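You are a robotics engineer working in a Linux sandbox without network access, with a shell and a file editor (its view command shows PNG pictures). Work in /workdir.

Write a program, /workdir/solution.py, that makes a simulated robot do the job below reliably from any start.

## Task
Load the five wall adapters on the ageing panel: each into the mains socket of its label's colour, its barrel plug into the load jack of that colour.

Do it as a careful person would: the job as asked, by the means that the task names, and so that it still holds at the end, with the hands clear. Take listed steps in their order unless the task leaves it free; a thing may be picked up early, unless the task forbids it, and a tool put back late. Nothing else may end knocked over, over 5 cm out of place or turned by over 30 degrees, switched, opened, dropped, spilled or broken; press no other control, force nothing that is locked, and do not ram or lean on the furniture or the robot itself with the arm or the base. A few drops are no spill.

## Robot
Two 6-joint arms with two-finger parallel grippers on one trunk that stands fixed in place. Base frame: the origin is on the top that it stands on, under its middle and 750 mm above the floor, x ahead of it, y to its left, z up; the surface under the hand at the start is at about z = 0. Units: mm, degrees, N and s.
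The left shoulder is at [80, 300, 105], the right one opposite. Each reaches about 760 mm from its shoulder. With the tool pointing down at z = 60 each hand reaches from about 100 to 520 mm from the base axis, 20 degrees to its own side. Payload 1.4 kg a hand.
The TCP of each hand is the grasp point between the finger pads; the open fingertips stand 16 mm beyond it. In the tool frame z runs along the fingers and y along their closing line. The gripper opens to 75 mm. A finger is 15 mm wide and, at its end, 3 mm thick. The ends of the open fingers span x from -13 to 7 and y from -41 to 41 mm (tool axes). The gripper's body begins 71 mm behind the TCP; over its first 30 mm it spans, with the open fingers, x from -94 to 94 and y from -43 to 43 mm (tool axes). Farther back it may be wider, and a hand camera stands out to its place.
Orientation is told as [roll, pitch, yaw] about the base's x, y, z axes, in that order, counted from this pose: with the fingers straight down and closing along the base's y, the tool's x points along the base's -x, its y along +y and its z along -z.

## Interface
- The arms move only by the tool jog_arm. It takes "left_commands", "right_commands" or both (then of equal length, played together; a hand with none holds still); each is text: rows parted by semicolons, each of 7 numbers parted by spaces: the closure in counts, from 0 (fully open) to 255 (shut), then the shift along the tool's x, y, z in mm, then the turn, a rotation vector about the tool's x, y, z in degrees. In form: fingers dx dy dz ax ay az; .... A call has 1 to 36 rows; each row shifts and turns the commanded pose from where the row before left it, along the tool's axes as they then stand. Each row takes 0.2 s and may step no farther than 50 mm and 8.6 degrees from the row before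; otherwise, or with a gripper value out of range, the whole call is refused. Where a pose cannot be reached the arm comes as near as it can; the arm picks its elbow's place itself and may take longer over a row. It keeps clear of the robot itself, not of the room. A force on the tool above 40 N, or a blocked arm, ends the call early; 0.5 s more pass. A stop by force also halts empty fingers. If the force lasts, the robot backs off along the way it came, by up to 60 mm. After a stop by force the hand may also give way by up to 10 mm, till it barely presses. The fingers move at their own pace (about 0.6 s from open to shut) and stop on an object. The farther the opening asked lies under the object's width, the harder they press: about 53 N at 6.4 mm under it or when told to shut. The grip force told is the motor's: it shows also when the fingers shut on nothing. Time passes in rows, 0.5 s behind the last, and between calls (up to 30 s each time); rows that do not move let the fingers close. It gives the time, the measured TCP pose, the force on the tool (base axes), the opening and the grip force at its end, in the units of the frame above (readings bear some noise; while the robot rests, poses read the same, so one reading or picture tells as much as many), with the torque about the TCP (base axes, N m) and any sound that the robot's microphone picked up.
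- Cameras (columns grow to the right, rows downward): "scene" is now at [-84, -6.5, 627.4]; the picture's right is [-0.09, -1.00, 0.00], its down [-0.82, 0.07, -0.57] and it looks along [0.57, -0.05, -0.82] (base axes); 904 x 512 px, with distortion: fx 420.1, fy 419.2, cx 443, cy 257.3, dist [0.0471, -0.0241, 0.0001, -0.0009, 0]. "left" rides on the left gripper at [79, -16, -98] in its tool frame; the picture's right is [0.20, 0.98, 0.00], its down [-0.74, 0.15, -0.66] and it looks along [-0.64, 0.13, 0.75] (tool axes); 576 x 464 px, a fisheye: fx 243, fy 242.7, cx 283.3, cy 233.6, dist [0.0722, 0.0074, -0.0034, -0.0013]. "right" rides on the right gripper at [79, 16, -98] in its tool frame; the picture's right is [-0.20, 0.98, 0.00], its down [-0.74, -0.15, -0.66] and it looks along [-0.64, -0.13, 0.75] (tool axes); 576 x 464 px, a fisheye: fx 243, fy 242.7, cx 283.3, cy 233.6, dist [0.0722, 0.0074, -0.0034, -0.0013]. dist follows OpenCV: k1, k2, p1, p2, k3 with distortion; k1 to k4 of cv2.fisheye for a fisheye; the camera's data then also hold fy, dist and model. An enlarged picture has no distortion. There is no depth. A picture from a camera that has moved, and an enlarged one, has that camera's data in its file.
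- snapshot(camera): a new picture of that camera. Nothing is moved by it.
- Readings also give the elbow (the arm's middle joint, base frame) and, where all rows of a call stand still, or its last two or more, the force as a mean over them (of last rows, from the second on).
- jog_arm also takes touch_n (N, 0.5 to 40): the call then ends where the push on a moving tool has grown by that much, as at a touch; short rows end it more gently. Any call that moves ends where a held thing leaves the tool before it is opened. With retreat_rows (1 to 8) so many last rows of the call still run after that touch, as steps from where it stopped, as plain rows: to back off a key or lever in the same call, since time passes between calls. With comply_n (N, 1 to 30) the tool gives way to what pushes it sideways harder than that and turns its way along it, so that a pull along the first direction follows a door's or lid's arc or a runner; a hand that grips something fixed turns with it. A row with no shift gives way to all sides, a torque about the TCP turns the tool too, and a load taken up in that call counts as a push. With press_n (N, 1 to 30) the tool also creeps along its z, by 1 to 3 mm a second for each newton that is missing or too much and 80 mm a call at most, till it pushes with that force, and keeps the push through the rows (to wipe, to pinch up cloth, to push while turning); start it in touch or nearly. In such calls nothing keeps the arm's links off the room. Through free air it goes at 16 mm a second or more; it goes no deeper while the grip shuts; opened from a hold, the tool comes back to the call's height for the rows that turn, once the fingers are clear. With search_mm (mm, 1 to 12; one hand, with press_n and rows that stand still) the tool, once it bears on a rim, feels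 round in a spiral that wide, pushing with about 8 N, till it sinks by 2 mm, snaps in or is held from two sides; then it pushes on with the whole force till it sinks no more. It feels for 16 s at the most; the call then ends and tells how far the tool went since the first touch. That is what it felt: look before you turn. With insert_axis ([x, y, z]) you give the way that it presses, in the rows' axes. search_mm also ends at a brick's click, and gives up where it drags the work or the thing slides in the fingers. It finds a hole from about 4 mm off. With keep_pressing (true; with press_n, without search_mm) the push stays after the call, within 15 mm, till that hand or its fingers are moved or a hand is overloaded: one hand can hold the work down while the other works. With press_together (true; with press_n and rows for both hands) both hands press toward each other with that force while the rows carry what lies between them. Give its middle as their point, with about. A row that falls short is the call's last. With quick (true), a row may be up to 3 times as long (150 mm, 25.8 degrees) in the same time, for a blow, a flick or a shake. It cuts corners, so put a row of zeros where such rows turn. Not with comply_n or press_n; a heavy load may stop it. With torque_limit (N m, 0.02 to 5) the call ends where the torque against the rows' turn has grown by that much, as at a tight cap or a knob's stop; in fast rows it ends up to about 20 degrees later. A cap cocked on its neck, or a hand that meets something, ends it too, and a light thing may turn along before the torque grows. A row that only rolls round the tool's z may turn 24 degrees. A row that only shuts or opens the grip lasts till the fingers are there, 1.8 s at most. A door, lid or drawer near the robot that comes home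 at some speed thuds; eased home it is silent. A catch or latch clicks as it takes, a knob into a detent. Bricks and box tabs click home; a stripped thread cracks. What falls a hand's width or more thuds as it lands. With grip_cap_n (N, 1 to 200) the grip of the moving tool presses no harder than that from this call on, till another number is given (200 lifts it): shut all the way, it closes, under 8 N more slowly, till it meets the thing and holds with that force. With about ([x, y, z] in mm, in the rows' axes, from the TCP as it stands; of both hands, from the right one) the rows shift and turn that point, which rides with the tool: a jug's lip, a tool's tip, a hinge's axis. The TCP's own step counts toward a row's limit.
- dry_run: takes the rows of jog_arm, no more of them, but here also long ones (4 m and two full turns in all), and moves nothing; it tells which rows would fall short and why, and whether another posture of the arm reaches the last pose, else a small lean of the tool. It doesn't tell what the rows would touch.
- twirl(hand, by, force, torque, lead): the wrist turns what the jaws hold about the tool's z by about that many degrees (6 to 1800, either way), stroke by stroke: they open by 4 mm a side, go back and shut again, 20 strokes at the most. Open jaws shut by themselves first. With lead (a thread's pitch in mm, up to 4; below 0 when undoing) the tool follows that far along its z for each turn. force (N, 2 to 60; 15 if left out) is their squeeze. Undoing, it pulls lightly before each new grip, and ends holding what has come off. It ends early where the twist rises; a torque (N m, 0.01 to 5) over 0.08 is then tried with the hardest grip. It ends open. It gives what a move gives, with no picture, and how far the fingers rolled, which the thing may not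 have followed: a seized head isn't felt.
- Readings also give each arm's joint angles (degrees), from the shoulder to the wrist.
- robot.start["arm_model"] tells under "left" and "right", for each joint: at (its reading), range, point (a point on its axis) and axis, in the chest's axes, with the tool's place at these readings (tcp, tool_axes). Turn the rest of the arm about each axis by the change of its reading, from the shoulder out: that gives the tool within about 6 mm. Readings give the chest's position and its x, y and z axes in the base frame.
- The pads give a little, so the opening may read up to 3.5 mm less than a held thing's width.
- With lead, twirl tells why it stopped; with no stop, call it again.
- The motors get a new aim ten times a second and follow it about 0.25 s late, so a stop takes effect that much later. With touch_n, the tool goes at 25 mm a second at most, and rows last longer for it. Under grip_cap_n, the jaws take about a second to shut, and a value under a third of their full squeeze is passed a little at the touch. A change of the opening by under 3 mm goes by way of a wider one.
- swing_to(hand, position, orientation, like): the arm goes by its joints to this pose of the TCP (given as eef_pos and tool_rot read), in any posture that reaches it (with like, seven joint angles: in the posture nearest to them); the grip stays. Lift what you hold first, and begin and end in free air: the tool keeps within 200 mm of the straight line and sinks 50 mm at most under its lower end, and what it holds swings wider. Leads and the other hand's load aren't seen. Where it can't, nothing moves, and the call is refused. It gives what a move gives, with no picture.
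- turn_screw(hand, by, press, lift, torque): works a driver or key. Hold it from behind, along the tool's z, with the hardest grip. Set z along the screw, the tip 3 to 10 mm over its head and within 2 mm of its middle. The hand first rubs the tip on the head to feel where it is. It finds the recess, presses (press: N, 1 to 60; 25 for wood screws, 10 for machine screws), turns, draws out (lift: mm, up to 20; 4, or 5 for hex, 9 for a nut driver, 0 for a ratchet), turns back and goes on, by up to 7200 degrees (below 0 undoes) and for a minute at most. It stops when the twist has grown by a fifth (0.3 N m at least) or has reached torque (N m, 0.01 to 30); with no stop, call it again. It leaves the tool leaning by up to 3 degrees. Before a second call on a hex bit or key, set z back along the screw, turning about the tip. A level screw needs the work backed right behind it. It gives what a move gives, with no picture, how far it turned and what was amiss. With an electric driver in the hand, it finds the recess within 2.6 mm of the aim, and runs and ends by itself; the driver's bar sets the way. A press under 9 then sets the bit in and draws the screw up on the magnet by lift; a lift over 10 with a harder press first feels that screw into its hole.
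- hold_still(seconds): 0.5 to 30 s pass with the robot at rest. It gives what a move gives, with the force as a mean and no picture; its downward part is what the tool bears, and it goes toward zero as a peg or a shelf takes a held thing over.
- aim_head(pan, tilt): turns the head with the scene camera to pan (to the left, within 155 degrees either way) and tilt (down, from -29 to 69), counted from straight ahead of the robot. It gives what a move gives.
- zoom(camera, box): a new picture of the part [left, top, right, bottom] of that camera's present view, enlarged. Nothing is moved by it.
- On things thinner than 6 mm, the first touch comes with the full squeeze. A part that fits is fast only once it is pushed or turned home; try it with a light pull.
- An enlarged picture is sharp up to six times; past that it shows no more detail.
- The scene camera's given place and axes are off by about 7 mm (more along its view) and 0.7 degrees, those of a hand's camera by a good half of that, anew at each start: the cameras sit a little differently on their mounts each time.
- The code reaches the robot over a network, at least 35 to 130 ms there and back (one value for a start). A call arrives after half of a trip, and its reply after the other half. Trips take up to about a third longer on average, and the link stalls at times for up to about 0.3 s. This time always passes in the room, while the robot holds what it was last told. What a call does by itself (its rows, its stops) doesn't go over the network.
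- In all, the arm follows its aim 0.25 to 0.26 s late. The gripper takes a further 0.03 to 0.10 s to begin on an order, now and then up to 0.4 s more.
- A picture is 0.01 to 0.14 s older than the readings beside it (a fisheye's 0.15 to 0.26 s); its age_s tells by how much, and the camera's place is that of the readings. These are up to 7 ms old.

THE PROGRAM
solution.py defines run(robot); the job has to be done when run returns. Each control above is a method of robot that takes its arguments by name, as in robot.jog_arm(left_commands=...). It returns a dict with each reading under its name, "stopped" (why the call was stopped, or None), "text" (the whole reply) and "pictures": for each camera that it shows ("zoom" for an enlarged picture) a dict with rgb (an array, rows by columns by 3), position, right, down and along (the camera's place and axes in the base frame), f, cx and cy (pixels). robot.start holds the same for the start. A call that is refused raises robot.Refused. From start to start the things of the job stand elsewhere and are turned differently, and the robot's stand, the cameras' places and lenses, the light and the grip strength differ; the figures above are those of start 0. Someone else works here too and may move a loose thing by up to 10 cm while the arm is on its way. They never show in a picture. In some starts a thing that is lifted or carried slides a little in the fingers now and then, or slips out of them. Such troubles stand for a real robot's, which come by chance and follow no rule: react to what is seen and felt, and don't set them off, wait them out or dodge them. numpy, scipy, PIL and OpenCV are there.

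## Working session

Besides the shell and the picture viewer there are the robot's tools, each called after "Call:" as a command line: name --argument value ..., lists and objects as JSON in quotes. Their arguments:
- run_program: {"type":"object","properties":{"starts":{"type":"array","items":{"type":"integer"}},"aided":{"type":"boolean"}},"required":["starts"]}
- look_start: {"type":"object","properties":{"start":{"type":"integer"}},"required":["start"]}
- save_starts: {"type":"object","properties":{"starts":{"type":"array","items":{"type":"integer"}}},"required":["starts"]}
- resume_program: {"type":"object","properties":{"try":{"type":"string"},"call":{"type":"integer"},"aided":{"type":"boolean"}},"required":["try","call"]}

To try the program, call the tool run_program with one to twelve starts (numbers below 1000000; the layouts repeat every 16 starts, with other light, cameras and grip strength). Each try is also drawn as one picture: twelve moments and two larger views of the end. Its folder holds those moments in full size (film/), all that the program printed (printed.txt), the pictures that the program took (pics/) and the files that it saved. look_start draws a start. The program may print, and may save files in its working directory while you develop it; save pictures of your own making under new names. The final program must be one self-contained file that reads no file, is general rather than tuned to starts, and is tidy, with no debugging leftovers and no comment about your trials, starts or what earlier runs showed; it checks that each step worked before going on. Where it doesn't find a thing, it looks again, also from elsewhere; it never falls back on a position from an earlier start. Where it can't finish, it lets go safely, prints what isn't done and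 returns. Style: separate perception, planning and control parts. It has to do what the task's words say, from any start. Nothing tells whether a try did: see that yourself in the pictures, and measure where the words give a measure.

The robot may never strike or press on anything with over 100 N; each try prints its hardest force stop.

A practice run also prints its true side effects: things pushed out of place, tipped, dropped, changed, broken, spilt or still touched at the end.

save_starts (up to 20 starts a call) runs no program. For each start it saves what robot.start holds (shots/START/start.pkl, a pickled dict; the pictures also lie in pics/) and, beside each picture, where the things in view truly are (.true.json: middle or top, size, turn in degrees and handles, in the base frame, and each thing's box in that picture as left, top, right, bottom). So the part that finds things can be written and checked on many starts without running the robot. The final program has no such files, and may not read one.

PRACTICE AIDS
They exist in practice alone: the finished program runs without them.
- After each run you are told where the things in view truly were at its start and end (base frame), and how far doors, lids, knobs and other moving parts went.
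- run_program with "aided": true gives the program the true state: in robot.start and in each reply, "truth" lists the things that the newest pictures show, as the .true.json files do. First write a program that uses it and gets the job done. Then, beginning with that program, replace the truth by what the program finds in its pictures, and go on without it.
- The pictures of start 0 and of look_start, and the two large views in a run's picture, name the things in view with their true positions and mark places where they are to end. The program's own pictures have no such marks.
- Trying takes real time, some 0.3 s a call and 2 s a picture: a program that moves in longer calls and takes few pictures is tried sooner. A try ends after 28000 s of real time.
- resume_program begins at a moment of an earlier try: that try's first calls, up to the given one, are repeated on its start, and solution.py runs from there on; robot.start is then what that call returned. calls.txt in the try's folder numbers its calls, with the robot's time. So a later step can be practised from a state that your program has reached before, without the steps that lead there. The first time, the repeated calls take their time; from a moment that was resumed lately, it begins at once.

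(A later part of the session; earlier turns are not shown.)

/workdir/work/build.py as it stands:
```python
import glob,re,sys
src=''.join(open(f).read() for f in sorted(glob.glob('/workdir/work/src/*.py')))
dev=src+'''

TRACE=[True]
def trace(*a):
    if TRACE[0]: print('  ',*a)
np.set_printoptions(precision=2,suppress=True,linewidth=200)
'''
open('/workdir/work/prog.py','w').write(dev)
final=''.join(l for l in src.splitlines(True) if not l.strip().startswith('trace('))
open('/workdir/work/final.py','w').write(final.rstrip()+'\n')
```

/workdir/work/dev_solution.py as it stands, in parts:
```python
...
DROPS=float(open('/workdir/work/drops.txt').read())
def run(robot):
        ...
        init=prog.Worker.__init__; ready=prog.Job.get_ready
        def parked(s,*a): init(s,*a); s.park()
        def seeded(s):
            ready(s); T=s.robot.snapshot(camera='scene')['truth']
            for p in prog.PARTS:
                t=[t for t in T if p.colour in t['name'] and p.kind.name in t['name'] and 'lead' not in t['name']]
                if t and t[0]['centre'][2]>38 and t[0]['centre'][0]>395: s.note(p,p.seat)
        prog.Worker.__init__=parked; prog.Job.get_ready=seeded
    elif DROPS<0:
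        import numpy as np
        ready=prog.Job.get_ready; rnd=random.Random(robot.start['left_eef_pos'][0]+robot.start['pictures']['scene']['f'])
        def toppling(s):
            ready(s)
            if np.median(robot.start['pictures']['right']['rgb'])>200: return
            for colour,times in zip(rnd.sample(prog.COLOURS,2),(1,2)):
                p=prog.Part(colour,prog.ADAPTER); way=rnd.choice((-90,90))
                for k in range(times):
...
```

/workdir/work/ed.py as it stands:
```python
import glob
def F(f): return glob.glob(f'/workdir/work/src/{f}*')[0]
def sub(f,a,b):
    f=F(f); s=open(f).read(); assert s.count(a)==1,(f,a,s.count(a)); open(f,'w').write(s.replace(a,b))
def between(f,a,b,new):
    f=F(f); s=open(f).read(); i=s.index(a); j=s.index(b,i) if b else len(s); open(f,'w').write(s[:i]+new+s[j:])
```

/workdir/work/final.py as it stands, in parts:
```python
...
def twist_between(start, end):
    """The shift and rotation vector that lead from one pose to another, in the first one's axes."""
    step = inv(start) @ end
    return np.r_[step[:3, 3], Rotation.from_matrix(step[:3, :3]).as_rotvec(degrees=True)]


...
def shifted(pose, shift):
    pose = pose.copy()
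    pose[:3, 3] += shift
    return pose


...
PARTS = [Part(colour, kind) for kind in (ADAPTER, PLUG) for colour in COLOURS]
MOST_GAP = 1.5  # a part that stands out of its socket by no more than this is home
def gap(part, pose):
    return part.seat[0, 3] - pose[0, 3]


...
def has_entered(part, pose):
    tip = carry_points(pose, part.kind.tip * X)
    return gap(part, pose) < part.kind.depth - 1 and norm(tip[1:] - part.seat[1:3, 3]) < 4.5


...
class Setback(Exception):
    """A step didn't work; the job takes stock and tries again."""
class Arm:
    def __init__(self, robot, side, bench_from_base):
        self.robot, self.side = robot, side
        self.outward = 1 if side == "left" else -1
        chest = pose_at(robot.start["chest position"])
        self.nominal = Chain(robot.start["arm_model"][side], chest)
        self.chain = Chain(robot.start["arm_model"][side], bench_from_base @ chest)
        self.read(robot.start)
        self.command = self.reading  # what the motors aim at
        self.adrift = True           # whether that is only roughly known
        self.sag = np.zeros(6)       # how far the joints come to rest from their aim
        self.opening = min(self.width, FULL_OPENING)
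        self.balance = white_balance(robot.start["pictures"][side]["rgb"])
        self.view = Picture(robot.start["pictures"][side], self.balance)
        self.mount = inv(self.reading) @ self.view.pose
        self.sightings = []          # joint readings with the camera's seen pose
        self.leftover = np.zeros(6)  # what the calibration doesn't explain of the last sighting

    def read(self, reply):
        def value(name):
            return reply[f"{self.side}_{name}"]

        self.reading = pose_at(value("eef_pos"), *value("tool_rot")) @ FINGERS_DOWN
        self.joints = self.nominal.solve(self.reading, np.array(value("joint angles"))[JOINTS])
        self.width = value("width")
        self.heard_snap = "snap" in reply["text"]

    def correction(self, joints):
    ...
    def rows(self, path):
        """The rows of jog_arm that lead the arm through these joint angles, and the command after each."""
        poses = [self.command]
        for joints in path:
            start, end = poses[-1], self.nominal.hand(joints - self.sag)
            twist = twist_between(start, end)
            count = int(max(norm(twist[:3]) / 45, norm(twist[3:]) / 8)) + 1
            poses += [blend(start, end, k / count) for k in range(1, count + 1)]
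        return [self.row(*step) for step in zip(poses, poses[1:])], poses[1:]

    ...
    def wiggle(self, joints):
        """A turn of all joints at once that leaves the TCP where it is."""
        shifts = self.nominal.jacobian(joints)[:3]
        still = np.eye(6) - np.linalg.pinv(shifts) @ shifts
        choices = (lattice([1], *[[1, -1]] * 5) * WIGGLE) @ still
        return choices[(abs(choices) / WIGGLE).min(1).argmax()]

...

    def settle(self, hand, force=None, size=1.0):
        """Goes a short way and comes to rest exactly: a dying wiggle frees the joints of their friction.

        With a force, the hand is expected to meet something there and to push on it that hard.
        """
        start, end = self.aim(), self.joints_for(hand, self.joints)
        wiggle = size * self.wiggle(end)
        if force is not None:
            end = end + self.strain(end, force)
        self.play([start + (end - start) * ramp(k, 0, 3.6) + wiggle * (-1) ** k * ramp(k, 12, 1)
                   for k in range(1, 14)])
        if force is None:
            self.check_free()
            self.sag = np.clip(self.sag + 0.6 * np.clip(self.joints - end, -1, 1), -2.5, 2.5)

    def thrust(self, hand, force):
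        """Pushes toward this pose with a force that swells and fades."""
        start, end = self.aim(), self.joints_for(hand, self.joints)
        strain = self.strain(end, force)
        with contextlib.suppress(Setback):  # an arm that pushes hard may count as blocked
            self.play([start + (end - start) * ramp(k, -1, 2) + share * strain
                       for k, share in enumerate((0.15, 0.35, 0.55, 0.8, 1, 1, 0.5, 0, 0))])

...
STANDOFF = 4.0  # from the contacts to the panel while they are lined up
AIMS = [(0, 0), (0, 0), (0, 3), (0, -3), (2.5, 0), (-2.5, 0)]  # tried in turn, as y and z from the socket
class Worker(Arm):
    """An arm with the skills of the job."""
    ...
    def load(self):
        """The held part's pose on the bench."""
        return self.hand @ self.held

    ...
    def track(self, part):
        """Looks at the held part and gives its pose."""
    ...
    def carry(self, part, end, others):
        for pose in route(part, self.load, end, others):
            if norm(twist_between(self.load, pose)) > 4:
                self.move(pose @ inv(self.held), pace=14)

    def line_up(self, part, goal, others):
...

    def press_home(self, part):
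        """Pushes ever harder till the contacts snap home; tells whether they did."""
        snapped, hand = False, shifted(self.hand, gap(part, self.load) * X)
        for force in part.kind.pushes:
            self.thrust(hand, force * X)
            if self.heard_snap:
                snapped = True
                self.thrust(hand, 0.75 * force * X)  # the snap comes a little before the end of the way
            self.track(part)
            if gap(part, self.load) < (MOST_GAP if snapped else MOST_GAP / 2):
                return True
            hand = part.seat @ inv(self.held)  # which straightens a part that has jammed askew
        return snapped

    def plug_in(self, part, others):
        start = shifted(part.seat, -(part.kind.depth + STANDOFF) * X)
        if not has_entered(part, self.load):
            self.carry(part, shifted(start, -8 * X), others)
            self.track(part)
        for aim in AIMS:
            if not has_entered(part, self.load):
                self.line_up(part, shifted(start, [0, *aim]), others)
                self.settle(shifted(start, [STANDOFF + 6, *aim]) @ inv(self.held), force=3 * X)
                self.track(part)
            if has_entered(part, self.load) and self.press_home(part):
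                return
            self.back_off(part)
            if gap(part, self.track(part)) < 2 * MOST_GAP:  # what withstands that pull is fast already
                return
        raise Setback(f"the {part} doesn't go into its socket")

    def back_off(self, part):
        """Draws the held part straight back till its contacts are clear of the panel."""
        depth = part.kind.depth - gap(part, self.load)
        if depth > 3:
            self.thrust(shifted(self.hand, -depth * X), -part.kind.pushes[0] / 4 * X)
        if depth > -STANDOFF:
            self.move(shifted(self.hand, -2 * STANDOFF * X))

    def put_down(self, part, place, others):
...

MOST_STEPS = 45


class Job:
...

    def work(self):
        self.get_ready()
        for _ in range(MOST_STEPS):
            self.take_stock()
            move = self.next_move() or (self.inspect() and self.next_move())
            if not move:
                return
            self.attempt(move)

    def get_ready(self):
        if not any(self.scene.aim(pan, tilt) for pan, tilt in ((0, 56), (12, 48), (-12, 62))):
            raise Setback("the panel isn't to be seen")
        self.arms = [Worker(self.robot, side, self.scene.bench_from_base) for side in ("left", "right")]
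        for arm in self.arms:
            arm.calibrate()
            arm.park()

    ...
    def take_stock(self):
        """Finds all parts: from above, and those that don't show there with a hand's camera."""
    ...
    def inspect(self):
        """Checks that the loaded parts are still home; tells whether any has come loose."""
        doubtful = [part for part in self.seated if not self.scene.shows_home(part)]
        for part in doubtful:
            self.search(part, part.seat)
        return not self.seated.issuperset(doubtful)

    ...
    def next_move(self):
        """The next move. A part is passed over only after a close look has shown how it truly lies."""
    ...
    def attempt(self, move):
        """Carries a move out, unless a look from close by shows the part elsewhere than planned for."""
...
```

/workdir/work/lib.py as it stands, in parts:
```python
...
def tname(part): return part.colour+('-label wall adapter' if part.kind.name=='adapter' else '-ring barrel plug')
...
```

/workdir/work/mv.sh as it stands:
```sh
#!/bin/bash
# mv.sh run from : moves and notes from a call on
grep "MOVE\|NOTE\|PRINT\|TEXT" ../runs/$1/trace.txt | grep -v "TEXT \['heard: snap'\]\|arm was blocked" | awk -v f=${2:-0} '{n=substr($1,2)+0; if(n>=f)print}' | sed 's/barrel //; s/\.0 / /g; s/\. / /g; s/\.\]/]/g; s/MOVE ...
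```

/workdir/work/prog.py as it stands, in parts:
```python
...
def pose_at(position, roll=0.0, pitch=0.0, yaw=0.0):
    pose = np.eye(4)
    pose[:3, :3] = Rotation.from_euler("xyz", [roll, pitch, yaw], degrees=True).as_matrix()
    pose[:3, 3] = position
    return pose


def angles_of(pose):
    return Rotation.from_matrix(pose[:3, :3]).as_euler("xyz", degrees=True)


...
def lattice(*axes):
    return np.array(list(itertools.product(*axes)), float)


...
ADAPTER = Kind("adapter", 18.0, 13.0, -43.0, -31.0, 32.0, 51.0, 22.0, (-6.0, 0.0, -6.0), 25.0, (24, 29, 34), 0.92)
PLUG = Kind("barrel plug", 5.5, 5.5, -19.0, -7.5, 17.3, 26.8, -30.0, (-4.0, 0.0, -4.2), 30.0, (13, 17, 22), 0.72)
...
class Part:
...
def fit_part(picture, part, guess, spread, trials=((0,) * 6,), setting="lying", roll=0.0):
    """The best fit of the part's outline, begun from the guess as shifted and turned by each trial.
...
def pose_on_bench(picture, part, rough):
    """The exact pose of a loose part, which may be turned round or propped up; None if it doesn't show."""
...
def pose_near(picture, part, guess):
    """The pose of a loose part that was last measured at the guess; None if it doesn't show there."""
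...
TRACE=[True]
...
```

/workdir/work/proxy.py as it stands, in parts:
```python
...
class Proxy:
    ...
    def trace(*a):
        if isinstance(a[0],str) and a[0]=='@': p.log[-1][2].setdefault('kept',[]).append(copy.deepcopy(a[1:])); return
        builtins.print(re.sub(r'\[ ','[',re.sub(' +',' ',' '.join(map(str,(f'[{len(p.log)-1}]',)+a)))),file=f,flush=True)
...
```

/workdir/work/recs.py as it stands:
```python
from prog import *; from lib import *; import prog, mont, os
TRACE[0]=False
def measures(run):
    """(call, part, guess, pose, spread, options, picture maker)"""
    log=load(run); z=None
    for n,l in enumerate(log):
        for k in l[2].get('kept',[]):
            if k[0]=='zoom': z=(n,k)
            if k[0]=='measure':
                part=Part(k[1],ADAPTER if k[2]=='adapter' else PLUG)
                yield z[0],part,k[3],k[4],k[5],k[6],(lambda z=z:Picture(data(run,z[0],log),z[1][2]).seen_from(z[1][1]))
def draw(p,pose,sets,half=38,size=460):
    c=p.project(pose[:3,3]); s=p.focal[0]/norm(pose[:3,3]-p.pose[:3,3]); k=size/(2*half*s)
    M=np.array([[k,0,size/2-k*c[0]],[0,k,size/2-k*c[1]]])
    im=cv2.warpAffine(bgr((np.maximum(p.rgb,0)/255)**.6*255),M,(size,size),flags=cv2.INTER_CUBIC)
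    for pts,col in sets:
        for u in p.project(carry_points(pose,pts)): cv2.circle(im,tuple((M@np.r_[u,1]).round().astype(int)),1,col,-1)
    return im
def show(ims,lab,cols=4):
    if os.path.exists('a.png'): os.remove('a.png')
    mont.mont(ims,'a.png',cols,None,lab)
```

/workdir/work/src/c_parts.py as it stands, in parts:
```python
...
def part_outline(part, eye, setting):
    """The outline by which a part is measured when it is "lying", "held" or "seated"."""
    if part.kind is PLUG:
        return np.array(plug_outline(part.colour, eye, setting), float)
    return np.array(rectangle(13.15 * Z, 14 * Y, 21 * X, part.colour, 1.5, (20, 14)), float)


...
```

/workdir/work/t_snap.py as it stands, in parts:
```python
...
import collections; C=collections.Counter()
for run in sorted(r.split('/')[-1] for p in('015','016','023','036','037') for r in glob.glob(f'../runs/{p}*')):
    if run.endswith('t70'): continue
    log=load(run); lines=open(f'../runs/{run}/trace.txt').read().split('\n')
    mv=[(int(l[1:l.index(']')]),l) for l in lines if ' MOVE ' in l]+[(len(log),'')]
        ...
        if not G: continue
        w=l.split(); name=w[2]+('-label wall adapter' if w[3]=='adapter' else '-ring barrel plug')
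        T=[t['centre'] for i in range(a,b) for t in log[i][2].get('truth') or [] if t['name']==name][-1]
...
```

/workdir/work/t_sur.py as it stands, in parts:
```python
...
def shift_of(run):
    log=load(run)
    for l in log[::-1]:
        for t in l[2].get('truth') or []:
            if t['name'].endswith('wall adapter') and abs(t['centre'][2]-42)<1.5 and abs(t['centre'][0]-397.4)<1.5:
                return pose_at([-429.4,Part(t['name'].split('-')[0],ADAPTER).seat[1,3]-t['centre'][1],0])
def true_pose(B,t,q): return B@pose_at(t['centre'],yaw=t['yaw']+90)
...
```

View /workdir/work/a.png

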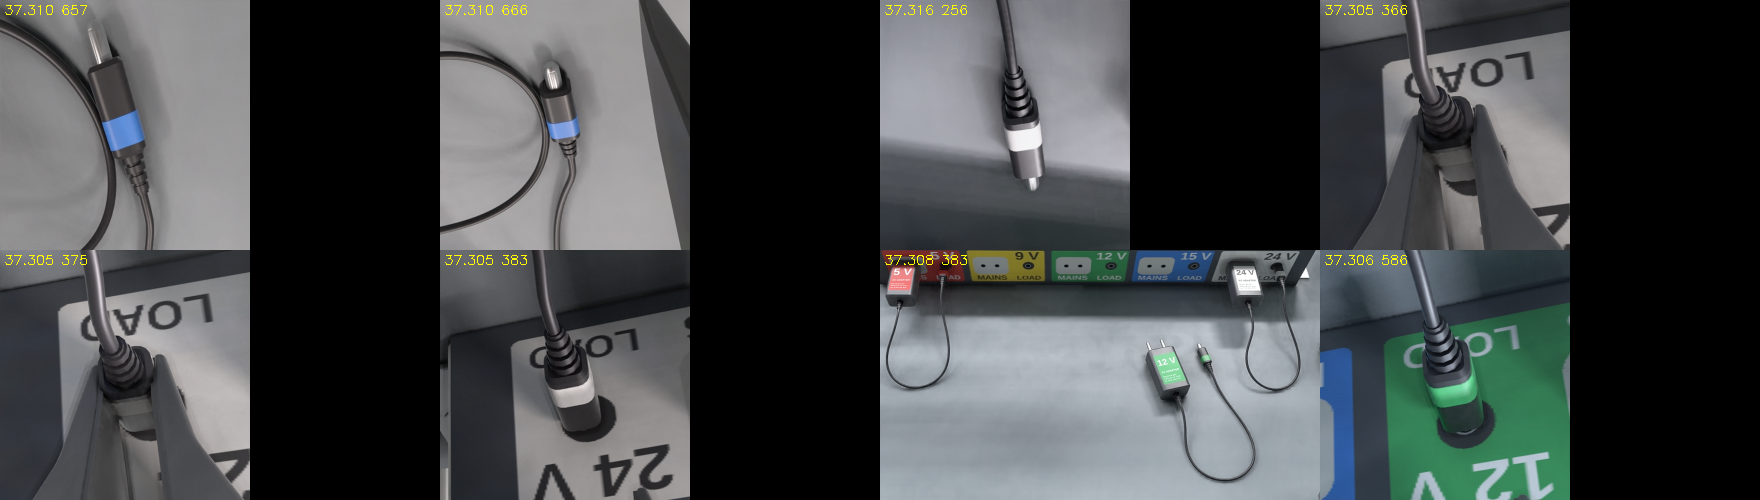

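```bash
cd /workdir/work; cat > t_jam.py <<'E'
import re,sys; from lib import *; from prog import *
TRACE[0]=False
for run in sorted(r.split('/')[-1] for p in('016','023','036','037') for r in glob.glob(f'../runs/{p}*')):
    if run.endswith('t70'): continue
    log=load(run); lines=open(f'../runs/{run}/trace.txt').read().split('\n')
    mv=[(int(l[1:l.index(']')]),l) for l in lines if ' MOVE ' in l]+[(len(log),'')]
    for (a,l),(b,_) in zip(mv,mv[1:]):
        seg=[x for x in lines if x[:1]=='[' and x[1:x.index(']')].isdigit() and a<=int(x[1:x.index(']')])<b]
        G=[x.replace('[','').replace(']','').split() for x in seg if ' GAP ' in x and len(x.split())>3]
        w=l.split()
        if not G or w[3]=='adapter': continue
        if len(G)==1 and G[0][4]=='True' and not(w[2]=='white' and run[:3]=='037' and run[-2]=='0'): continue
        name=w[2]+'-ring barrel plug'; side=w[5]
        out=[]
        for g in G[:3]:
            n=int(g[0]); T=[t for i in range(a,n+1) for t in log[i][2].get('truth') or [] if t['name']==name][-1]
            out.append(f"[{g[2]} {g[4][0]} y{float(g[6]):.1f} z{float(g[7]):.1f} p{float(g[9]):.0f} w{float(g[10]):.0f} T{T['centre'][0]:.0f},{T['centre'][2]:.0f},t{T['tilt']},{T['yaw']:.0f}]")
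        print(run[1:3]+'.'+run[9:],G[0][0],w[2],side[0],*[x[:-2] for x in w[w.index('grip')+1:w.index('grip')+3]],*out)
E
python3 t_jam.py
```

```text
16.27 714 blue l 35 0 [2.64 T y0.1 z1.1 p0 w-0 T412,42,t91,-90] [2.43 T y0.3 z1.0 p0 w-0 T412,42,t91,-90] [2.5 T y0.3 z0.5 p0 w-0 T412,42,t91,-90]
16.6 190 red l 30 0 [2.62 T y0.1 z0.9 p0 w-1 T412,42,t91,-90] [2.7 T y0.0 z1.0 p0 w-1 T412,42,t91,-90] [2.75 T y-0.1 z1.1 p0 w-0 T412,42,t91,-90]
16.6 409 white r 35 -3 [1.43 F y0.1 z0.5 p-6 w1 T412,42,t91,-90] [1.7 F y0.2 z2.5 p-1 w0 T411,43,t86,-90] [1.78 F y0.2 z2.6 p-1 w0 T411,43,t85,-90]
16.6 609 yellow l 30 0 [1.77 T y-0.0 z1.0 p1 w-0 T412,42,t90,-90] [1.68 T y-0.1 z1.0 p1 w-0 T412,42,t90,-90] [1.71 T y-0.1 z1.0 p1 w-0 T412,42,t90,-90]
23.17 469 white r 30 0 [2.37 T y0.2 z1.4 p1 w-0 T412,42,t90,-90] [2.43 T y0.3 z1.4 p1 w-0 T412,42,t90,-90] [2.37 T y0.3 z1.4 p1 w-0 T412,42,t90,-90]
23.18 762 green r 30 -3 [6.66 F y0.8 z3.3 p1 w1 T402,46,t89,-89] [6.62 F y0.7 z3.2 p1 w1 T402,46,t89,-89] [6.54 F y0.5 z2.8 p1 w1 T403,45,t89,-89]
23.59 481 yellow l 30 0 [8.77 F y3.3 z-4.5 p3 w-1 T402,37,t87,162] [8.77 F y3.2 z-4.7 p3 w-0 T402,37,t87,164] [8.89 F y3.0 z-4.7 p3 w-0 T402,37,t87,166]
37.305 369 white r 30 0 [1.69 F y0.0 z2.2 p-0 w0 T410,44,t85,-90] [1.72 F y-0.0 z2.3 p-0 w0 T410,44,t85,-90] [1.81 F y0.0 z2.3 p-0 w0 T410,44,t85,-90]
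37.306 363 white r 30 0 [0.66 T y0.2 z0.8 p0 w-0 T412,42,t90,-90]
37.306 582 green r 35 -3 [-0.53 F y0.3 z1.0 p-0 w-0 T408,44,t85,-90]
37.308 370 white r 30 0 [1.75 T y0.3 z1.2 p1 w-0 T412,42,t90,-90] [1.69 T y0.2 z1.1 p1 w-0 T412,42,t90,-90] [1.7 T y0.2 z1.0 p0 w-0 T412,42,t90,-90]
37.308 505 yellow l 30 0 [1.53 T y-0.1 z1.0 p1 w-0 T412,42,t90,-89] [1.57 T y-0.2 z0.9 p0 w-0 T412,42,t91,-90] [1.54 T y-0.1 z0.8 p0 w-0 T412,42,t91,-90]
37.315 740 blue r 30 0 [1.58 T y0.1 z1.1 p0 w0 T412,42,t90,-90] [1.37 T y0.1 z1.0 p0 w0 T412,42,t90,-90]
```

```bash
cd /workdir/work; cp -r src src_v7; cp prog.py prog_v7.py; python3 - <<'E'
from ed import *
between('c_','def pose_on_bench(','def pose_near(','''def pose_on_bench(picture, part, rough):
    """The exact pose of a loose part, which may be turned round or propped up; None if it doesn't show."""
    slides, headings = ((0, -7, 7), (0,)) if part.kind is ADAPTER else ((0,), (0, 180))
    flat = (4, 4, 1, 3, 3, 8)
    trials = lattice(slides, [0], [0], [0], [0], np.add.outer(headings, (0, -14, 14)).ravel())
    fit = fit_part(picture, part, rough, flat, trials)
    if part.kind is PLUG and fit.share < 0.85:
        trials = lattice((0, -3, 3), (0, -3, 3), [0], [0], [0], range(0, 360, 20))
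        fit = max(fit, fit_part(picture, part, rough, flat, trials), key=lambda fit: fit.share)
    if fit.share < part.kind.good_fit:
        eye = (inv(rough) @ picture.pose)[:3, 3]
        attitudes = list(lattice((0, 12), (0, -28, 28), (0, -16, 16), headings))
        if part.kind is PLUG:  # an arched lead may stand it on its nose
            attitudes += list(lattice([14], (0, 45), (30, 55), range(0, 360, 30)))
        trials = [(*lift * eye / eye[2], *angles) for lift, *angles in attitudes]
        propped = fit_part(picture, part, rough, (4, 4, 3, 10, 8, 10), trials)
        fit = propped if propped.share > fit.share + 0.1 else fit
    return fit.pose if fit.share > 0.6 * part.kind.good_fit else None


''')
E
python3 build.py; cat > t_bench.py <<'E'
from recs import *; import sys,time,prog_v7,t_sur
prog_v7.TRACE[0]=False
rng=np.random.default_rng(0); bad=np.zeros((2,3),int); N=0; t0=time.time()
for run in sys.argv[1:]:
    B=t_sur.shift_of(run); log=load(run); seen=set()
    for n,part,guess,pose,spread,opt,mk in measures(run):
        if part.kind is not PLUG or tuple(spread)!=(4,4,1,3,3,8) or n in seen: continue
        seen.add(n); p=mk(); N+=1
        t=[t for i in range(n+1) for t in log[i][2].get('truth') or [] if t['name']==tname(part)][-1]; T=t_sur.true_pose(B,t,part)
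        res=[]
        for j,g in enumerate((guess,guess@pose_at([*rng.normal(0,2,2),0],yaw=rng.choice([0,180])+rng.normal(0,20)))):
            res.append([m.pose_on_bench(p,m.Part(part.colour,m.PLUG),g) for m in(prog_v7,prog)])
        ref=res[0][1]
        d=lambda a,b: 999 if a is None or b is None else np.degrees(np.arccos(np.clip(a[:3,0]@b[:3,0],-1,1)))
        for i in(0,1): bad[i]+=[d(res[0][i],ref)>12,d(res[1][i],ref)>12,d(res[0][i],T)>15]
        if d(res[0][0],ref)>12: print(run,n,part.colour,'true',t['yaw']+90,t['tilt'],t['centre'][2],*[None if r is None else angles_of(r).round() for r in res[0]])
print(N,bad.tolist(),time.time()-t0)
E
(python3 t_bench.py 037_start{310,315,326,331,305,306} 023_start{17,54,59} > o1.txt &  python3 t_bench.py 037_start{316,319,314} 036_start{214,224,238} 023_start{19,75,21} > o2.txt; wait; cat o1.txt o2.txt)
```

```text
037_start310 666 blue true 257.0 90 6.0 [ 2. 69. 62.] [   4.   -1. -105.]
037_start326 651 blue true 257.0 90 6.0 [ 10.  28. -99.] [   4.   -2. -103.]
96 [[2, 15, 9], [0, 2, 7]] 309.161452293396
037_start316 256 white true 20.0 90 6.0 [   6.   -2. -169.] [ 2.  1. 20.]
037_start316 325 white true 20.0 90 6.0 None [ 2.  1. 20.]
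036_start224 783 white true 174.0 90 6.0 None None
036_start224 784 white true 174.0 90 6.0 None None
036_start224 793 white true 174.0 90 6.0 None None
109 [[5, 21, 10], [3, 6, 8]] 398.358606338501
```

```bash
cd /workdir/work; grep -n "size=" src/*.py | head; python3 - <<'E'
from ed import *
sub('f_','''        self.heard_snap = "snap" in reply["text"]
''','''        self.heard_snap |= "snap" in reply["text"]
''')
sub('f_','''        self.read(robot.start)
''','''        self.heard_snap = False
        self.read(robot.start)
''')
sub('f_','def settle(self, hand, force=None, size=1.0):','def settle(self, hand, force=None):')
sub('f_','wiggle = size * self.wiggle(end)','wiggle = self.wiggle(end)')
between('g_','    def press_home(','    def back_off(','''    def press_home(self, part):
        """Pushes ever harder till the contacts snap home; tells whether they did."""
        hand = shifted(self.hand, gap(part, self.load) * X)
        for force in part.kind.pushes:
            if force > part.kind.pushes[0] and not self.heard_snap:
                self.settle(hand, force=force / 4 * X)  # the wiggle frees a part that has jammed askew
            self.thrust(hand, force * X)
            if self.heard_snap:
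                self.thrust(hand, 0.75 * force * X)  # the snap comes a little before the end of the way
            self.track(part)
            trace("GAP", round(gap(part, self.load), 2), force, self.heard_snap, twist_between(part.seat, self.load))
            if self.heard_snap and gap(part, self.load) < MOST_GAP:
                break
            hand = part.seat @ inv(self.held)
        return self.heard_snap

    def plug_in(self, part, others):
        start = shifted(part.seat, -(part.kind.depth + STANDOFF) * X)
        taken_in_socket = has_entered(part, self.load)
        if not taken_in_socket:
            self.carry(part, shifted(start, -8 * X), others)
            self.track(part)
        for aim in AIMS:
            self.heard_snap = False
            if not has_entered(part, self.load):
                self.line_up(part, shifted(start, [0, *aim]), others)
                self.settle(shifted(start, [STANDOFF + 6, *aim]) @ inv(self.held), force=3 * X)
                self.track(part)
                trace("GAP", round(gap(part, self.load), 2))
            if has_entered(part, self.load) and self.press_home(part):
                return
            self.back_off(part)
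            withstands_pull = gap(part, self.track(part)) < 2 * MOST_GAP
            trace("NOTE pulled", round(gap(part, self.load), 1))
            if taken_in_socket and withstands_pull:  # it had snapped home before
                return
        raise Setback(f"the {part} doesn't go into its socket")

''')
between('h_','    def work(self):','    def get_ready(','''    def work(self):
        self.get_ready()
        dead_ends = 0
        for _ in range(MOST_STEPS):
            self.take_stock()
            if move := self.next_move() or (self.inspect() and self.next_move()):
                self.attempt(move)
            elif len(self.seated) == len(PARTS) or dead_ends == MOST_DEAD_ENDS:
                return
            else:  # something may have been mistaken, so all loose parts are looked for afresh
                self.seen_close = {part: self.seen_close[part] for part in self.seated}
                dead_ends += 1

''')
sub('h_','MOST_STEPS = 45\n','MOST_STEPS = 45\nMOST_DEAD_ENDS = 2\n')
s=open('dev_solution.py').read()
s=s.replace('''    elif DROPS<0:''','''    elif DROPS==-2:
        import numpy as np
        rnd=random.Random(robot.start['pictures']['scene']['f']); press=prog.Worker.press_home; thrust=prog.Worker.thrust; off=[None]; did=set()
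        def press2(s,part):
            if part not in did:
                did.add(part); a=rnd.choice((90,90,60,120,-90,0,180)); off[0]=rnd.uniform(5,9)*np.array([0,np.cos(np.radians(a)),np.sin(np.radians(a))]); prog.trace('NOTE OFF',off[0].round())
            return press(s,part)
        def thrust2(s,hand,force):
            if off[0] is not None: hand=prog.shifted(hand,off[0]); force=force*rnd.uniform(.5,.9); off[0]=None
            thrust(s,hand,force)
        prog.Worker.press_home=press2; prog.Worker.thrust=thrust2
    elif DROPS<0:''')
open('dev_solution.py','w').write(s)
E
python3 build.py; cp dev_solution.py ../solution.py; echo -2 > drops.txt; grep -A3 "^\[67[12]\] TEXT" ../runs/037_start310/trace.txt | head -1 | cut -c1-400;  python3 - <<'E'
import os,sys; os.chdir('/workdir/work'); sys.path.insert(0,'.')
from lib import *
log=load('037_start310')
for n in range(663,680):
    name,kw,r=log[n]; print(n,name,r.get('right_joint angles'),r.get('text','')[:60] if name=='dry_run' else '')
print(log[0][2]['arm_model']['right']['range'])
E
```

```text
src/f_control.py:230:    def settle(self, hand, force=None, size=1.0):
[672] TEXT ['right hand out of reach, approached as far as the arm can: row 3 (row 3: joint 4 at its end (1 is at the shoulder); short by 4.0 mm and 3.0 degrees)']
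663 jog_arm [0.4, -21.1, 0.0, 128.3, 71.0, 89.6, -76.6] 
664 snapshot None 
665 zoom None 
666 zoom None 
667 jog_arm [-15.2, -2.7, 0.0, 85.2, 80.7, 85.9, -17.7] 
668 zoom None 
669 zoom None 
670 zoom None 
671 dry_run None every row is in reach
672 jog_arm [-8.0, 0.4, 0.0, 83.3, 87.4, 93.7, -19.3] 
673 swing_to [-8.1, 0.4, 0.0, 83.3, 87.4, 93.7, -19.3] 
674 zoom None 
675 zoom None 
676 zoom None 
677 dry_run None every row is in reach
678 jog_arm [-7.7, 0.4, 0.0, 83.3, 87.5, 93.9, -19.5] 
679 swing_to [-7.8, 0.4, 0.0, 83.3, 87.5, 93.9, -19.5] 
[[-148.0, 173.0], [-88.0, 118.0], [0.0, 0.0], [2.0, 175.0], [-88.0, 88.0], [2.0, 178.0], [-118.0, 118.0]]
```

```bash
cd /workdir/work; python3 - <<'E'
from ed import *
sub('f_','''        poses = [self.command]
        for joints in path:
            start, end = poses[-1], self.nominal.hand(joints - self.sag)
''','''        poses, limits = [self.command], self.nominal.limits + [1, -1]
        for joints in path:
            start, end = poses[-1], self.nominal.hand(np.clip(joints - self.sag, *limits.T))
''')
E
python3 build.py; python3 -c "print([s%16 for s in (406,411,401,402)])"
```

```text
[6, 11, 1, 2]
```

Call:
run_program --starts '[406,411,401,402]' --aided true

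```text
start 406: the program ran to its end; ended at 968 s after 844 calls; force stops 0; side effects: none; picture: runs/038_start406/film.png
truly, at the start (base frame, mm): red-label adapter lead middle [250.0, 37.0, 4.0]; red-label wall adapter middle [336.0, 88.0, 13.0], turned -79.0 degrees; red-ring barrel plug middle [357.0, 33.0, 6.0], turned -79.0 degrees; yellow-label adapter lead middle [276.0, 249.0, 4.0]; yellow-label wall adapter middle [364.0, 295.0, 13.0], turned -82.0 degrees; yellow-ring barrel plug middle [382.0, 239.0, 6.0], turned -82.0 degrees; green-label adapter lead middle [213.0, -197.0, 4.0]; green-label wall adapter middle [306.0, -159.0, 13.0], turned -88.0 degrees; green-ring barrel plug middle [318.0, -217.0, 6.0], turned -88.0 degrees; blue-label adapter lead middle [247.0, -262.0, 4.0]; blue-label wall adapter middle [345.0, -284.0, 13.0], turned -122.0 degrees; blue-ring barrel plug middle [323.0, -338.0, 6.0], turned -122.0 degrees; white-label adapter lead middle [212.0, -52.0, 4.0]; white-label wall adapter middle [312.0, -41.0, 13.0], turned -104.0 degrees; white-ring barrel plug middle [308.0, -100.0, 6.0], turned -104.0 degrees; green terminal block middle [339.0, 443.0, 19.0], turned 0.0 degrees
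truly, at the end (base frame, mm): red-label adapter lead middle [309.0, 169.0, 21.0]; red-label wall adapter middle [397.0, 200.0, 42.0], turned -90.0 degrees; red-ring barrel plug middle [412.0, 148.0, 42.0], turned -90.0 degrees; yellow-label adapter lead middle [308.0, 59.0, 21.0]; yellow-label wall adapter middle [397.0, 86.0, 42.0], turned -90.0 degrees; yellow-ring barrel plug middle [412.0, 34.0, 42.0], turned -90.0 degrees; green-label adapter lead middle [325.0, -91.0, 21.0]; green-label wall adapter middle [397.0, -28.0, 42.0], turned -90.0 degrees; green-ring barrel plug middle [412.0, -80.0, 42.0], turned -90.0 degrees; blue-label adapter lead middle [338.0, -138.0, 18.0]; blue-label wall adapter middle [397.0, -141.0, 42.0], turned -92.0 degrees; blue-ring barrel plug middle [412.0, -194.0, 42.0], turned -90.0 degrees; white-label adapter lead middle [306.0, -288.0, 37.0]; white-label wall adapter middle [397.0, -256.0, 42.0], turned -90.0 degrees; white-ring barrel plug middle [412.0, -308.0, 42.0], turned -90.0 degrees; copper rod coil middle [275.0, 445.0, 23.0], turned -90.0 degrees
All five adapters and their plugs are home.
real 1795s cpu 94s calls 845

start 411: the program ran to its end; ended at 931 s after 797 calls; force stops 0; side effects: none; picture: runs/038_start411/film.png
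truly, at the start (base frame, mm): red-label adapter lead middle [201.0, 189.0, 4.0]; red-label wall adapter middle [301.0, 196.0, 13.0], turned -106.0 degrees; red-ring barrel plug middle [295.0, 137.0, 6.0], turned -106.0 degrees; yellow-label adapter lead middle [234.0, 238.0, 4.0]; yellow-label wall adapter middle [298.0, 316.0, 13.0], turned -59.0 degrees; yellow-ring barrel plug middle [336.0, 272.0, 6.0], turned -59.0 degrees; green-label adapter lead middle [232.0, -137.0, 4.0]; green-label wall adapter middle [300.0, -63.0, 13.0], turned -63.0 degrees; green-ring barrel plug middle [336.0, -110.0, 6.0], turned -63.0 degrees; blue-label adapter lead middle [246.0, -190.0, 4.0]; blue-label wall adapter middle [346.0, -186.0, 13.0], turned -107.0 degrees; blue-ring barrel plug middle [339.0, -245.0, 6.0], turned -107.0 degrees; white-label adapter lead middle [238.0, 55.0, 4.0]; white-label wall adapter middle [335.0, 79.0, 13.0], turned -96.0 degrees; white-ring barrel plug middle [340.0, 20.0, 6.0], turned -96.0 degrees; burn-in chart middle [629.0, 241.0, 94.0], turned -94.0 degrees
truly, at the end (base frame, mm): red-label adapter lead middle [337.0, 232.0, 34.0]; red-label wall adapter middle [398.0, 300.0, 42.0], turned -90.0 degrees; red-ring barrel plug middle [412.0, 248.0, 42.0], turned -90.0 degrees; yellow-label adapter lead middle [330.0, 193.0, 34.0]; yellow-label wall adapter middle [398.0, 186.0, 42.0], turned -90.0 degrees; yellow-ring barrel plug middle [412.0, 134.0, 42.0], turned 78.0 degrees; green-label adapter lead middle [328.0, 5.0, 21.0]; green-label wall adapter middle [397.0, 72.0, 42.0], turned -90.0 degrees; green-ring barrel plug middle [412.0, 20.0, 42.0], turned -90.0 degrees; blue-label adapter lead middle [337.0, -49.0, 22.0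]; blue-label wall adapter middle [397.0, -42.0, 42.0], turned -90.0 degrees; blue-ring barrel plug middle [412.0, -94.0, 42.0], turned -90.0 degrees; white-label adapter lead middle [310.0, -173.0, 20.0]; white-label wall adapter middle [397.0, -156.0, 42.0], turned -90.0 degrees; white-ring barrel plug middle [412.0, -208.0, 42.0], turned -90.0 degrees; green terminal block middle [339.0, 543.0, 19.0], turned 0.0 degrees
All five adapters and their plugs are home.
real 1686s cpu 85s calls 798

start 401: the program ran to its end; ended at 821 s after 717 calls; force stops 0; side effects: none; picture: runs/038_start401/film.png
truly, at the start (base frame, mm): red-label adapter lead middle [214.0, 111.0, 4.0]; red-label wall adapter middle [300.0, 163.0, 13.0], turned -78.0 degrees; red-ring barrel plug middle [321.0, 108.0, 6.0], turned -78.0 degrees; yellow-label adapter lead middle [211.0, 307.0, 4.0]; yellow-label wall adapter middle [307.0, 275.0, 13.0], turned -128.0 degrees; yellow-ring barrel plug middle [279.0, 223.0, 6.0], turned -128.0 degrees; green-label adapter lead middle [227.0, -128.0, 4.0]; green-label wall adapter middle [324.0, -106.0, 13.0], turned -97.0 degrees; green-ring barrel plug middle [328.0, -164.0, 6.0], turned -97.0 degrees; blue-label adapter lead middle [264.0, -337.0, 4.0]; blue-label wall adapter middle [329.0, -261.0, 13.0], turned -61.0 degrees; blue-ring barrel plug middle [367.0, -307.0, 6.0], turned -61.0 degrees; white-label adapter lead middle [233.0, -8.0, 4.0]; white-label wall adapter middle [323.0, 35.0, 13.0], turned -84.0 degrees; white-ring barrel plug middle [339.0, -21.0, 6.0], turned -84.0 degrees; green terminal block middle [339.0, 493.0, 19.0], turned 0.0 degrees
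truly, at the end (base frame, mm): red-label adapter lead middle [309.0, 219.0, 21.0]; red-label wall adapter middle [397.0, 250.0, 42.0], turned -90.0 degrees; red-ring barrel plug middle [412.0, 198.0, 42.0], turned -90.0 degrees; yellow-label adapter lead middle [308.0, 107.0, 21.0]; yellow-label wall adapter middle [397.0, 136.0, 42.0], turned -90.0 degrees; yellow-ring barrel plug middle [412.0, 84.0, 42.0], turned -90.0 degrees; green-label adapter lead middle [309.0, -9.0, 21.0]; green-label wall adapter middle [397.0, 22.0, 42.0], turned -90.0 degrees; green-ring barrel plug middle [412.0, -30.0, 42.0], turned -90.0 degrees; blue-label adapter lead middle [310.0, -128.0, 20.0]; blue-label wall adapter middle [397.0, -92.0, 42.0], turned -90.0 degrees; blue-ring barrel plug middle [412.0, -144.0, 42.0], turned -90.0 degrees; white-label adapter lead middle [309.0, -234.0, 20.0]; white-label wall adapter middle [398.0, -206.0, 42.0], turned -90.0 degrees; white-ring barrel plug middle [412.0, -258.0, 42.0], turned -90.0 degrees; copper rod coil middle [275.0, 495.0, 23.0], turned -90.0 degrees
All five adapters and their plugs are home.
real 1411s cpu 71s calls 718

start 402: the program ran to its end; ended at 789 s after 708 calls; force stops 0; side effects: none; picture: runs/038_start402/film.png
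truly, at the start (base frame, mm): red-label adapter lead middle [219.0, 75.0, 4.0]; red-label wall adapter middle [274.0, 159.0, 13.0], turned -53.0 degrees; red-ring barrel plug middle [317.0, 119.0, 6.0], turned -53.0 degrees; yellow-label adapter lead middle [185.0, 324.0, 4.0]; yellow-label wall adapter middle [284.0, 310.0, 13.0], turned -117.0 degrees; yellow-ring barrel plug middle [267.0, 254.0, 6.0], turned -117.0 degrees; green-label adapter lead middle [257.0, -179.0, 4.0]; green-label wall adapter middle [339.0, -122.0, 13.0], turned -75.0 degrees; green-ring barrel plug middle [364.0, -175.0, 6.0], turned -75.0 degrees; blue-label adapter lead middle [250.0, -312.0, 4.0]; blue-label wall adapter middle [338.0, -264.0, 13.0], turned -81.0 degrees; blue-ring barrel plug middle [357.0, -320.0, 6.0], turned -81.0 degrees; white-label adapter lead middle [271.0, -9.0, 4.0]; white-label wall adapter middle [353.0, 49.0, 13.0], turned -74.0 degrees; white-ring barrel plug middle [378.0, -4.0, 6.0], turned -74.0 degrees; green terminal block middle [339.0, 493.0, 19.0], turned 0.0 degrees
truly, at the end (base frame, mm): red-label adapter lead middle [309.0, 219.0, 21.0]; red-label wall adapter middle [397.0, 250.0, 42.0], turned -90.0 degrees; red-ring barrel plug middle [412.0, 198.0, 42.0], turned -90.0 degrees; yellow-label adapter lead middle [308.0, 105.0, 21.0]; yellow-label wall adapter middle [398.0, 136.0, 42.0], turned -90.0 degrees; yellow-ring barrel plug middle [412.0, 84.0, 42.0], turned -90.0 degrees; green-label adapter lead middle [309.0, -9.0, 21.0]; green-label wall adapter middle [398.0, 22.0, 42.0], turned -90.0 degrees; green-ring barrel plug middle [412.0, -30.0, 42.0], turned -90.0 degrees; blue-label adapter lead middle [309.0, -128.0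, 20.0]; blue-label wall adapter middle [397.0, -92.0, 42.0], turned -90.0 degrees; blue-ring barrel plug middle [412.0, -144.0, 42.0], turned -90.0 degrees; white-label adapter lead middle [309.0, -234.0, 20.0]; white-label wall adapter middle [397.0, -206.0, 42.0], turned -90.0 degrees; white-ring barrel plug middle [412.0, -258.0, 42.0], turned -90.0 degrees; green terminal block middle [339.0, 493.0, 19.0], turned 0.0 degrees
All five adapters and their plugs are home.
real 1383s cpu 66s calls 709
```

```bash
cd /workdir/work; sed -i "s/for p in('016','023','036','037')/for p in sys.argv[1:]/; s/if not G or w\[3\]=='adapter': continue/if not G: continue/; s/name=w\[2\]+'-ring barrel plug'/name=w[2]+('-ring barrel plug' if w[3]!='adapter' else '-label wall adapter')/" t_jam.py; python3 t_jam.py 038; for r in 406 411 401 402; do echo == $r; N=80 ./mv.sh 038_start$r | grep -v OFF | grep -B1 --no-group-separator -v grip | grep -v "pinch\|towed\|All five"; done; python3 shows.py 3 330 38.406:t844@-130,t740@-130 38.411:t797@150
```

```text
38.401 133 red [ 25 0 [4.28 F y-0.1 z1.1 p1 w0 T393,43,t89,-90] [0.03 T y0.1 z0.5 p0 w-0 T397,42,t90,-90]
38.401 179 red l 30 0 [1.52 F y-0.1 z0.6 p1 w-0 T410,42,t89,-90] [-0.44 T y-0.1 z0.3 p0 w-0 T412,42,t90,-90]
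38.401 322 white [ 25 0 [4.95 F y0.8 z0.9 p1 w-0 T393,42,t89,-90] [0.04 T y0.5 z0.6 p0 w-0 T398,42,t90,-90]
38.401 453 yellow [ 20 0 [4.38 F y0.7 z0.7 p0 w-0 T393,43,t89,-90] [-0.05 T y0.2 z0.3 p-0 w-0 T397,42,t90,-90]
38.401 557 green [ 25 0 [4.02 F y-0.0 z0.9 p1 w0 T393,43,t89,-89] [-0.05 T y0.1 z0.2 p-0 w0 T397,42,t90,-90]
38.401 655 blue [ 25 0 [4.04 F y0.5 z0.7 p0 w-0 T393,42,t90,-90] [-0.18 T y0.5 z0.5 p0 w-0 T397,42,t90,-90]
38.401 704 blue r 30 0 [3.93 F y0.5 z0.8 p1 w-0 T408,42,t89,-91] [-0.21 T y0.1 z0.4 p0 w0 T412,42,t90,-90]
38.402 176 red l 30 0 [4.1 F y-0.2 z1.0 p1 w-0 T408,42,t89,-90] [0.51 T y-0.2 z0.5 p0 w-0 T412,42,t90,-90]
38.402 436 yellow [ 25 0 [4.06 F y-0.1 z0.6 p0 w0 T393,43,t89,-90] [-0.13 T y0.1 z0.4 p0 w-0 T398,42,t90,-90]
38.402 484 yellow l 30 0 [1.78 F y-0.4 z0.7 p1 w0 T410,42,t89,-90] [0.19 T y-0.3 z0.4 p0 w-0 T412,42,t90,-90]
38.402 538 green [ 30 0 [4.71 F y-0.8 z-0.1 p-1 w1 T393,42,t90,-89] [-0.24 T y0.3 z0.4 p0 w0 T398,42,t90,-90]
38.402 598 green r 30 -3 [-0.66 F y0.2 z-0.0 p0 w0 T410,42,t89,-90] [-2.59 T y0.3 z-0.3 p-0 w-0 T412,42,t90,-90]
38.402 649 blue [ 25 0 [3.99 F y0.7 z0.7 p0 w-0 T393,42,t90,-90] [-0.18 T y0.5 z0.4 p0 w0 T398,42,t90,-90]
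38.402 695 blue r 30 0 [3.95 F y0.2 z0.7 p1 w-0 T407,42,t89,-90] [-0.8 T y0.2 z0.3 p1 w-0 T412,42,t90,-90]
38.406 179 red l 30 0 [3.08 F y-0.1 z0.6 p1 w0 T408,43,t89,-90] [-1.15 T y0.1 z0.1 p0 w-0 T412,42,t90,-90]
38.406 321 white [ 25 0 [4.86 F y0.9 z1.2 p1 w-1 T393,43,t89,-90] [0.12 T y0.5 z0.6 p0 w-0 T397,42,t90,-90]
38.406 452 yellow [ 25 0 [4.4 F y0.1 z0.8 p0 w0 T393,43,t89,-90] [-0.11 T y0.2 z0.3 p-0 w-0 T398,42,t90,-90]
38.406 562 green [ 25 0 [4.84 F y0.3 z0.6 p0 w-0 T392,43,t89,-90] [-0.23 T y0.1 z0.4 p0 w-0 T397,42,t90,-90]
38.406 615 green r 30 0 [2.91 F y0.3 z0.3 p1 w0 T407,43,t88,-90] [-1.84 T y0.4 z-0.2 p-0 w0 T412,42,t90,-90]
38.406 671 blue [ 25 0 [4.99 F y-0.0 z1.0 p1 w0 T392,43,t89,-90] [0.04 T y0.3 z0.4 p-0 w0 T397,42,t90,-90]
38.406 831 blue r 30 0 [2.68 F y-0.1 z0.3 p0 w1 T407,42,t89,-90] [-1.81 T y0.1 z0.1 p-0 w0 T412,42,t89,-90]
38.411 354 white r 30 0 [5.08 F y0.1 z1.2 p2 w0 T407,43,t89,-89] [0.88 T y0.3 z0.6 p0 w-0 T412,42,t90,-90]
38.411 438 yellow [ 25 0 [4.51 F y0.3 z1.5 p1 w0 T393,43,t89,-90] [0.01 T y0.2 z0.4 p-0 w-0 T398,42,t90,-90]
38.411 489 yellow l 30 0 [4.69 F y0.2 z0.8 p1 w-0 T407,42,t89,118] [-0.17 T y0.1 z0.2 p0 w0 T412,42,t90,75]
38.411 578 green [ 25 0 [4.25 F y0.5 z-0.3 p-1 w-0 T393,42,t91,-90] [-0.05 T y0.2 z0.5 p0 w-0 T397,42,t90,-90]
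38.411 687 blue [ 25 0 [4.71 F y0.1 z1.3 p1 w0 T393,43,t89,-90] [0.06 T y-0.0 z0.7 p0 w0 T397,43,t89,-90]
38.411 784 blue r 30 0 [2.28 F y0.1 z0.6 p1 w0 T409,42,t89,-90] [-0.22 T y0.4 z0.3 p0 w-0 T412,42,t90,-90]
== 406
[686] blue plug right [-176 -204] -110 -> [-151 -126] -55 grip 0 -50 22 180 0 
[690] elsewhere [-174 -206 5] [-1 7 77]
[695] blue plug right [-174 -207] 77 -> [-110 -96] 39 grip 0 -90 22 0 0 
[699] elsewhere [-175 -209 8] [-4 -2 -97]
[704] blue plug right [-175 -210] -98 -> [-147 -121] -49 grip 0 -50 22 180 0 
[708] elsewhere [-173 -206 5] [-2 7 77]
[713] blue plug right [-173 -207] 77 -> [-110 -96] 39 grip 0 -90 22 0 0 
[717] elsewhere [-173 -206 5] [2 -1 -101]
[724] blue plug right [-174 -207] -102 -> [-120 -144] -20 grip 10 0 8 0 0 *
[741]  right hand is caught on something.
[758] blue plug left [-181 -210] -94 -> [-120 -144] -20 grip 35 -3 8 0 0 *
[759]  left hand is caught on something.
[799] blue plug right [-122 -149] -16 -> [-17 -144] 0 grip 30 0 4 0 0 *
== 411
[702] blue plug right [-161 -232] -112 -> [-141 -144] -56 grip 0 -70 22 180 0 
[752] blue plug right [-121 -144] -20 -> [-17 -144] 0 grip 30 0 8 0 0 *
== 401
[38] yellow adapter left [-123 279] -38 -> [-135 360] 0 grip 25 0 8 0 0 
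[54] TEXT ['stopped in row 1 (left hand): the held thing left the tool; the commanded pose is now the measured
[54]  left arm was held up: stopped in row 1 (left hand): the held thing left the tool; the commanded pose is 
[671] blue plug right [-142 -331] -84 -> [-17 -144] 0 grip 30 0 8 0 0 
== 402
[665] blue plug right [-144 -331] -84 -> [-17 -144] 0 grip 30 0 8 0 0 
```

View /workdir/work/a.png

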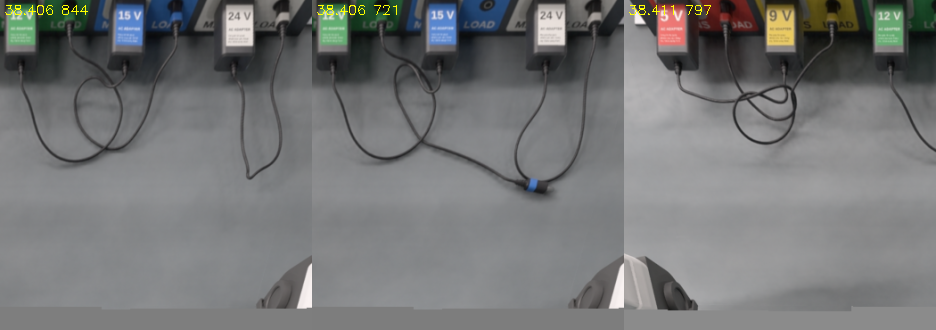

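```bash
cd /workdir/work; cat > t_rev.py <<'E'
from recs import *
ims=[];lab=[]
for run,ns in(('038_start406',(690,699,708)),('037_start310',(657,))):
    seen=set()
    for n,part,guess,pose,spread,opt,mk in measures(run):
        if n not in ns or n in seen: continue
        seen.add(n); p=mk(); r=pose_on_bench(p,part,guess)
        fs=[fit_part(p,part,pose_at([*r[:2,3],5.5],yaw=y),(4,4,1,3,3,8),lattice((0,-2,2),(0,-2,2),[0],[0],[0],(0,-8,8))) for y in(-103,77)]
        print(run,n,angles_of(r).round(),[(round(f.share,2),f.matched,f.pose[2,3].round(1)) for f in fs])
        o=part_outline(part,(inv(fs[0].pose)@p.pose)[:3,3],'lying')
        ims.append(draw(p,fs[0].pose,[(o[:,0],(0,0,255))],half=28,size=330)); lab.append(str(n))
show(ims,lab)
E
python3 t_rev.py
```

```text
038_start406 690 [-2.  8. 77.] [(np.float64(0.68), 61, np.float64(4.1)), (np.float64(0.6), 54, np.float64(5.4))]
038_start406 699 [ -4.  -3. -98.] [(np.float64(0.54), 49, np.float64(8.3)), (np.float64(0.51), 47, np.float64(5.5))]
038_start406 708 [-3.  8. 77.] [(np.float64(0.67), 60, np.float64(4.6)), (np.float64(0.63), 57, np.float64(5.7))]
037_start310 657 [-3.  6. 76.] [(np.float64(0.69), 62, np.float64(3.5)), (np.float64(0.6), 54, np.float64(4.8))]
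```

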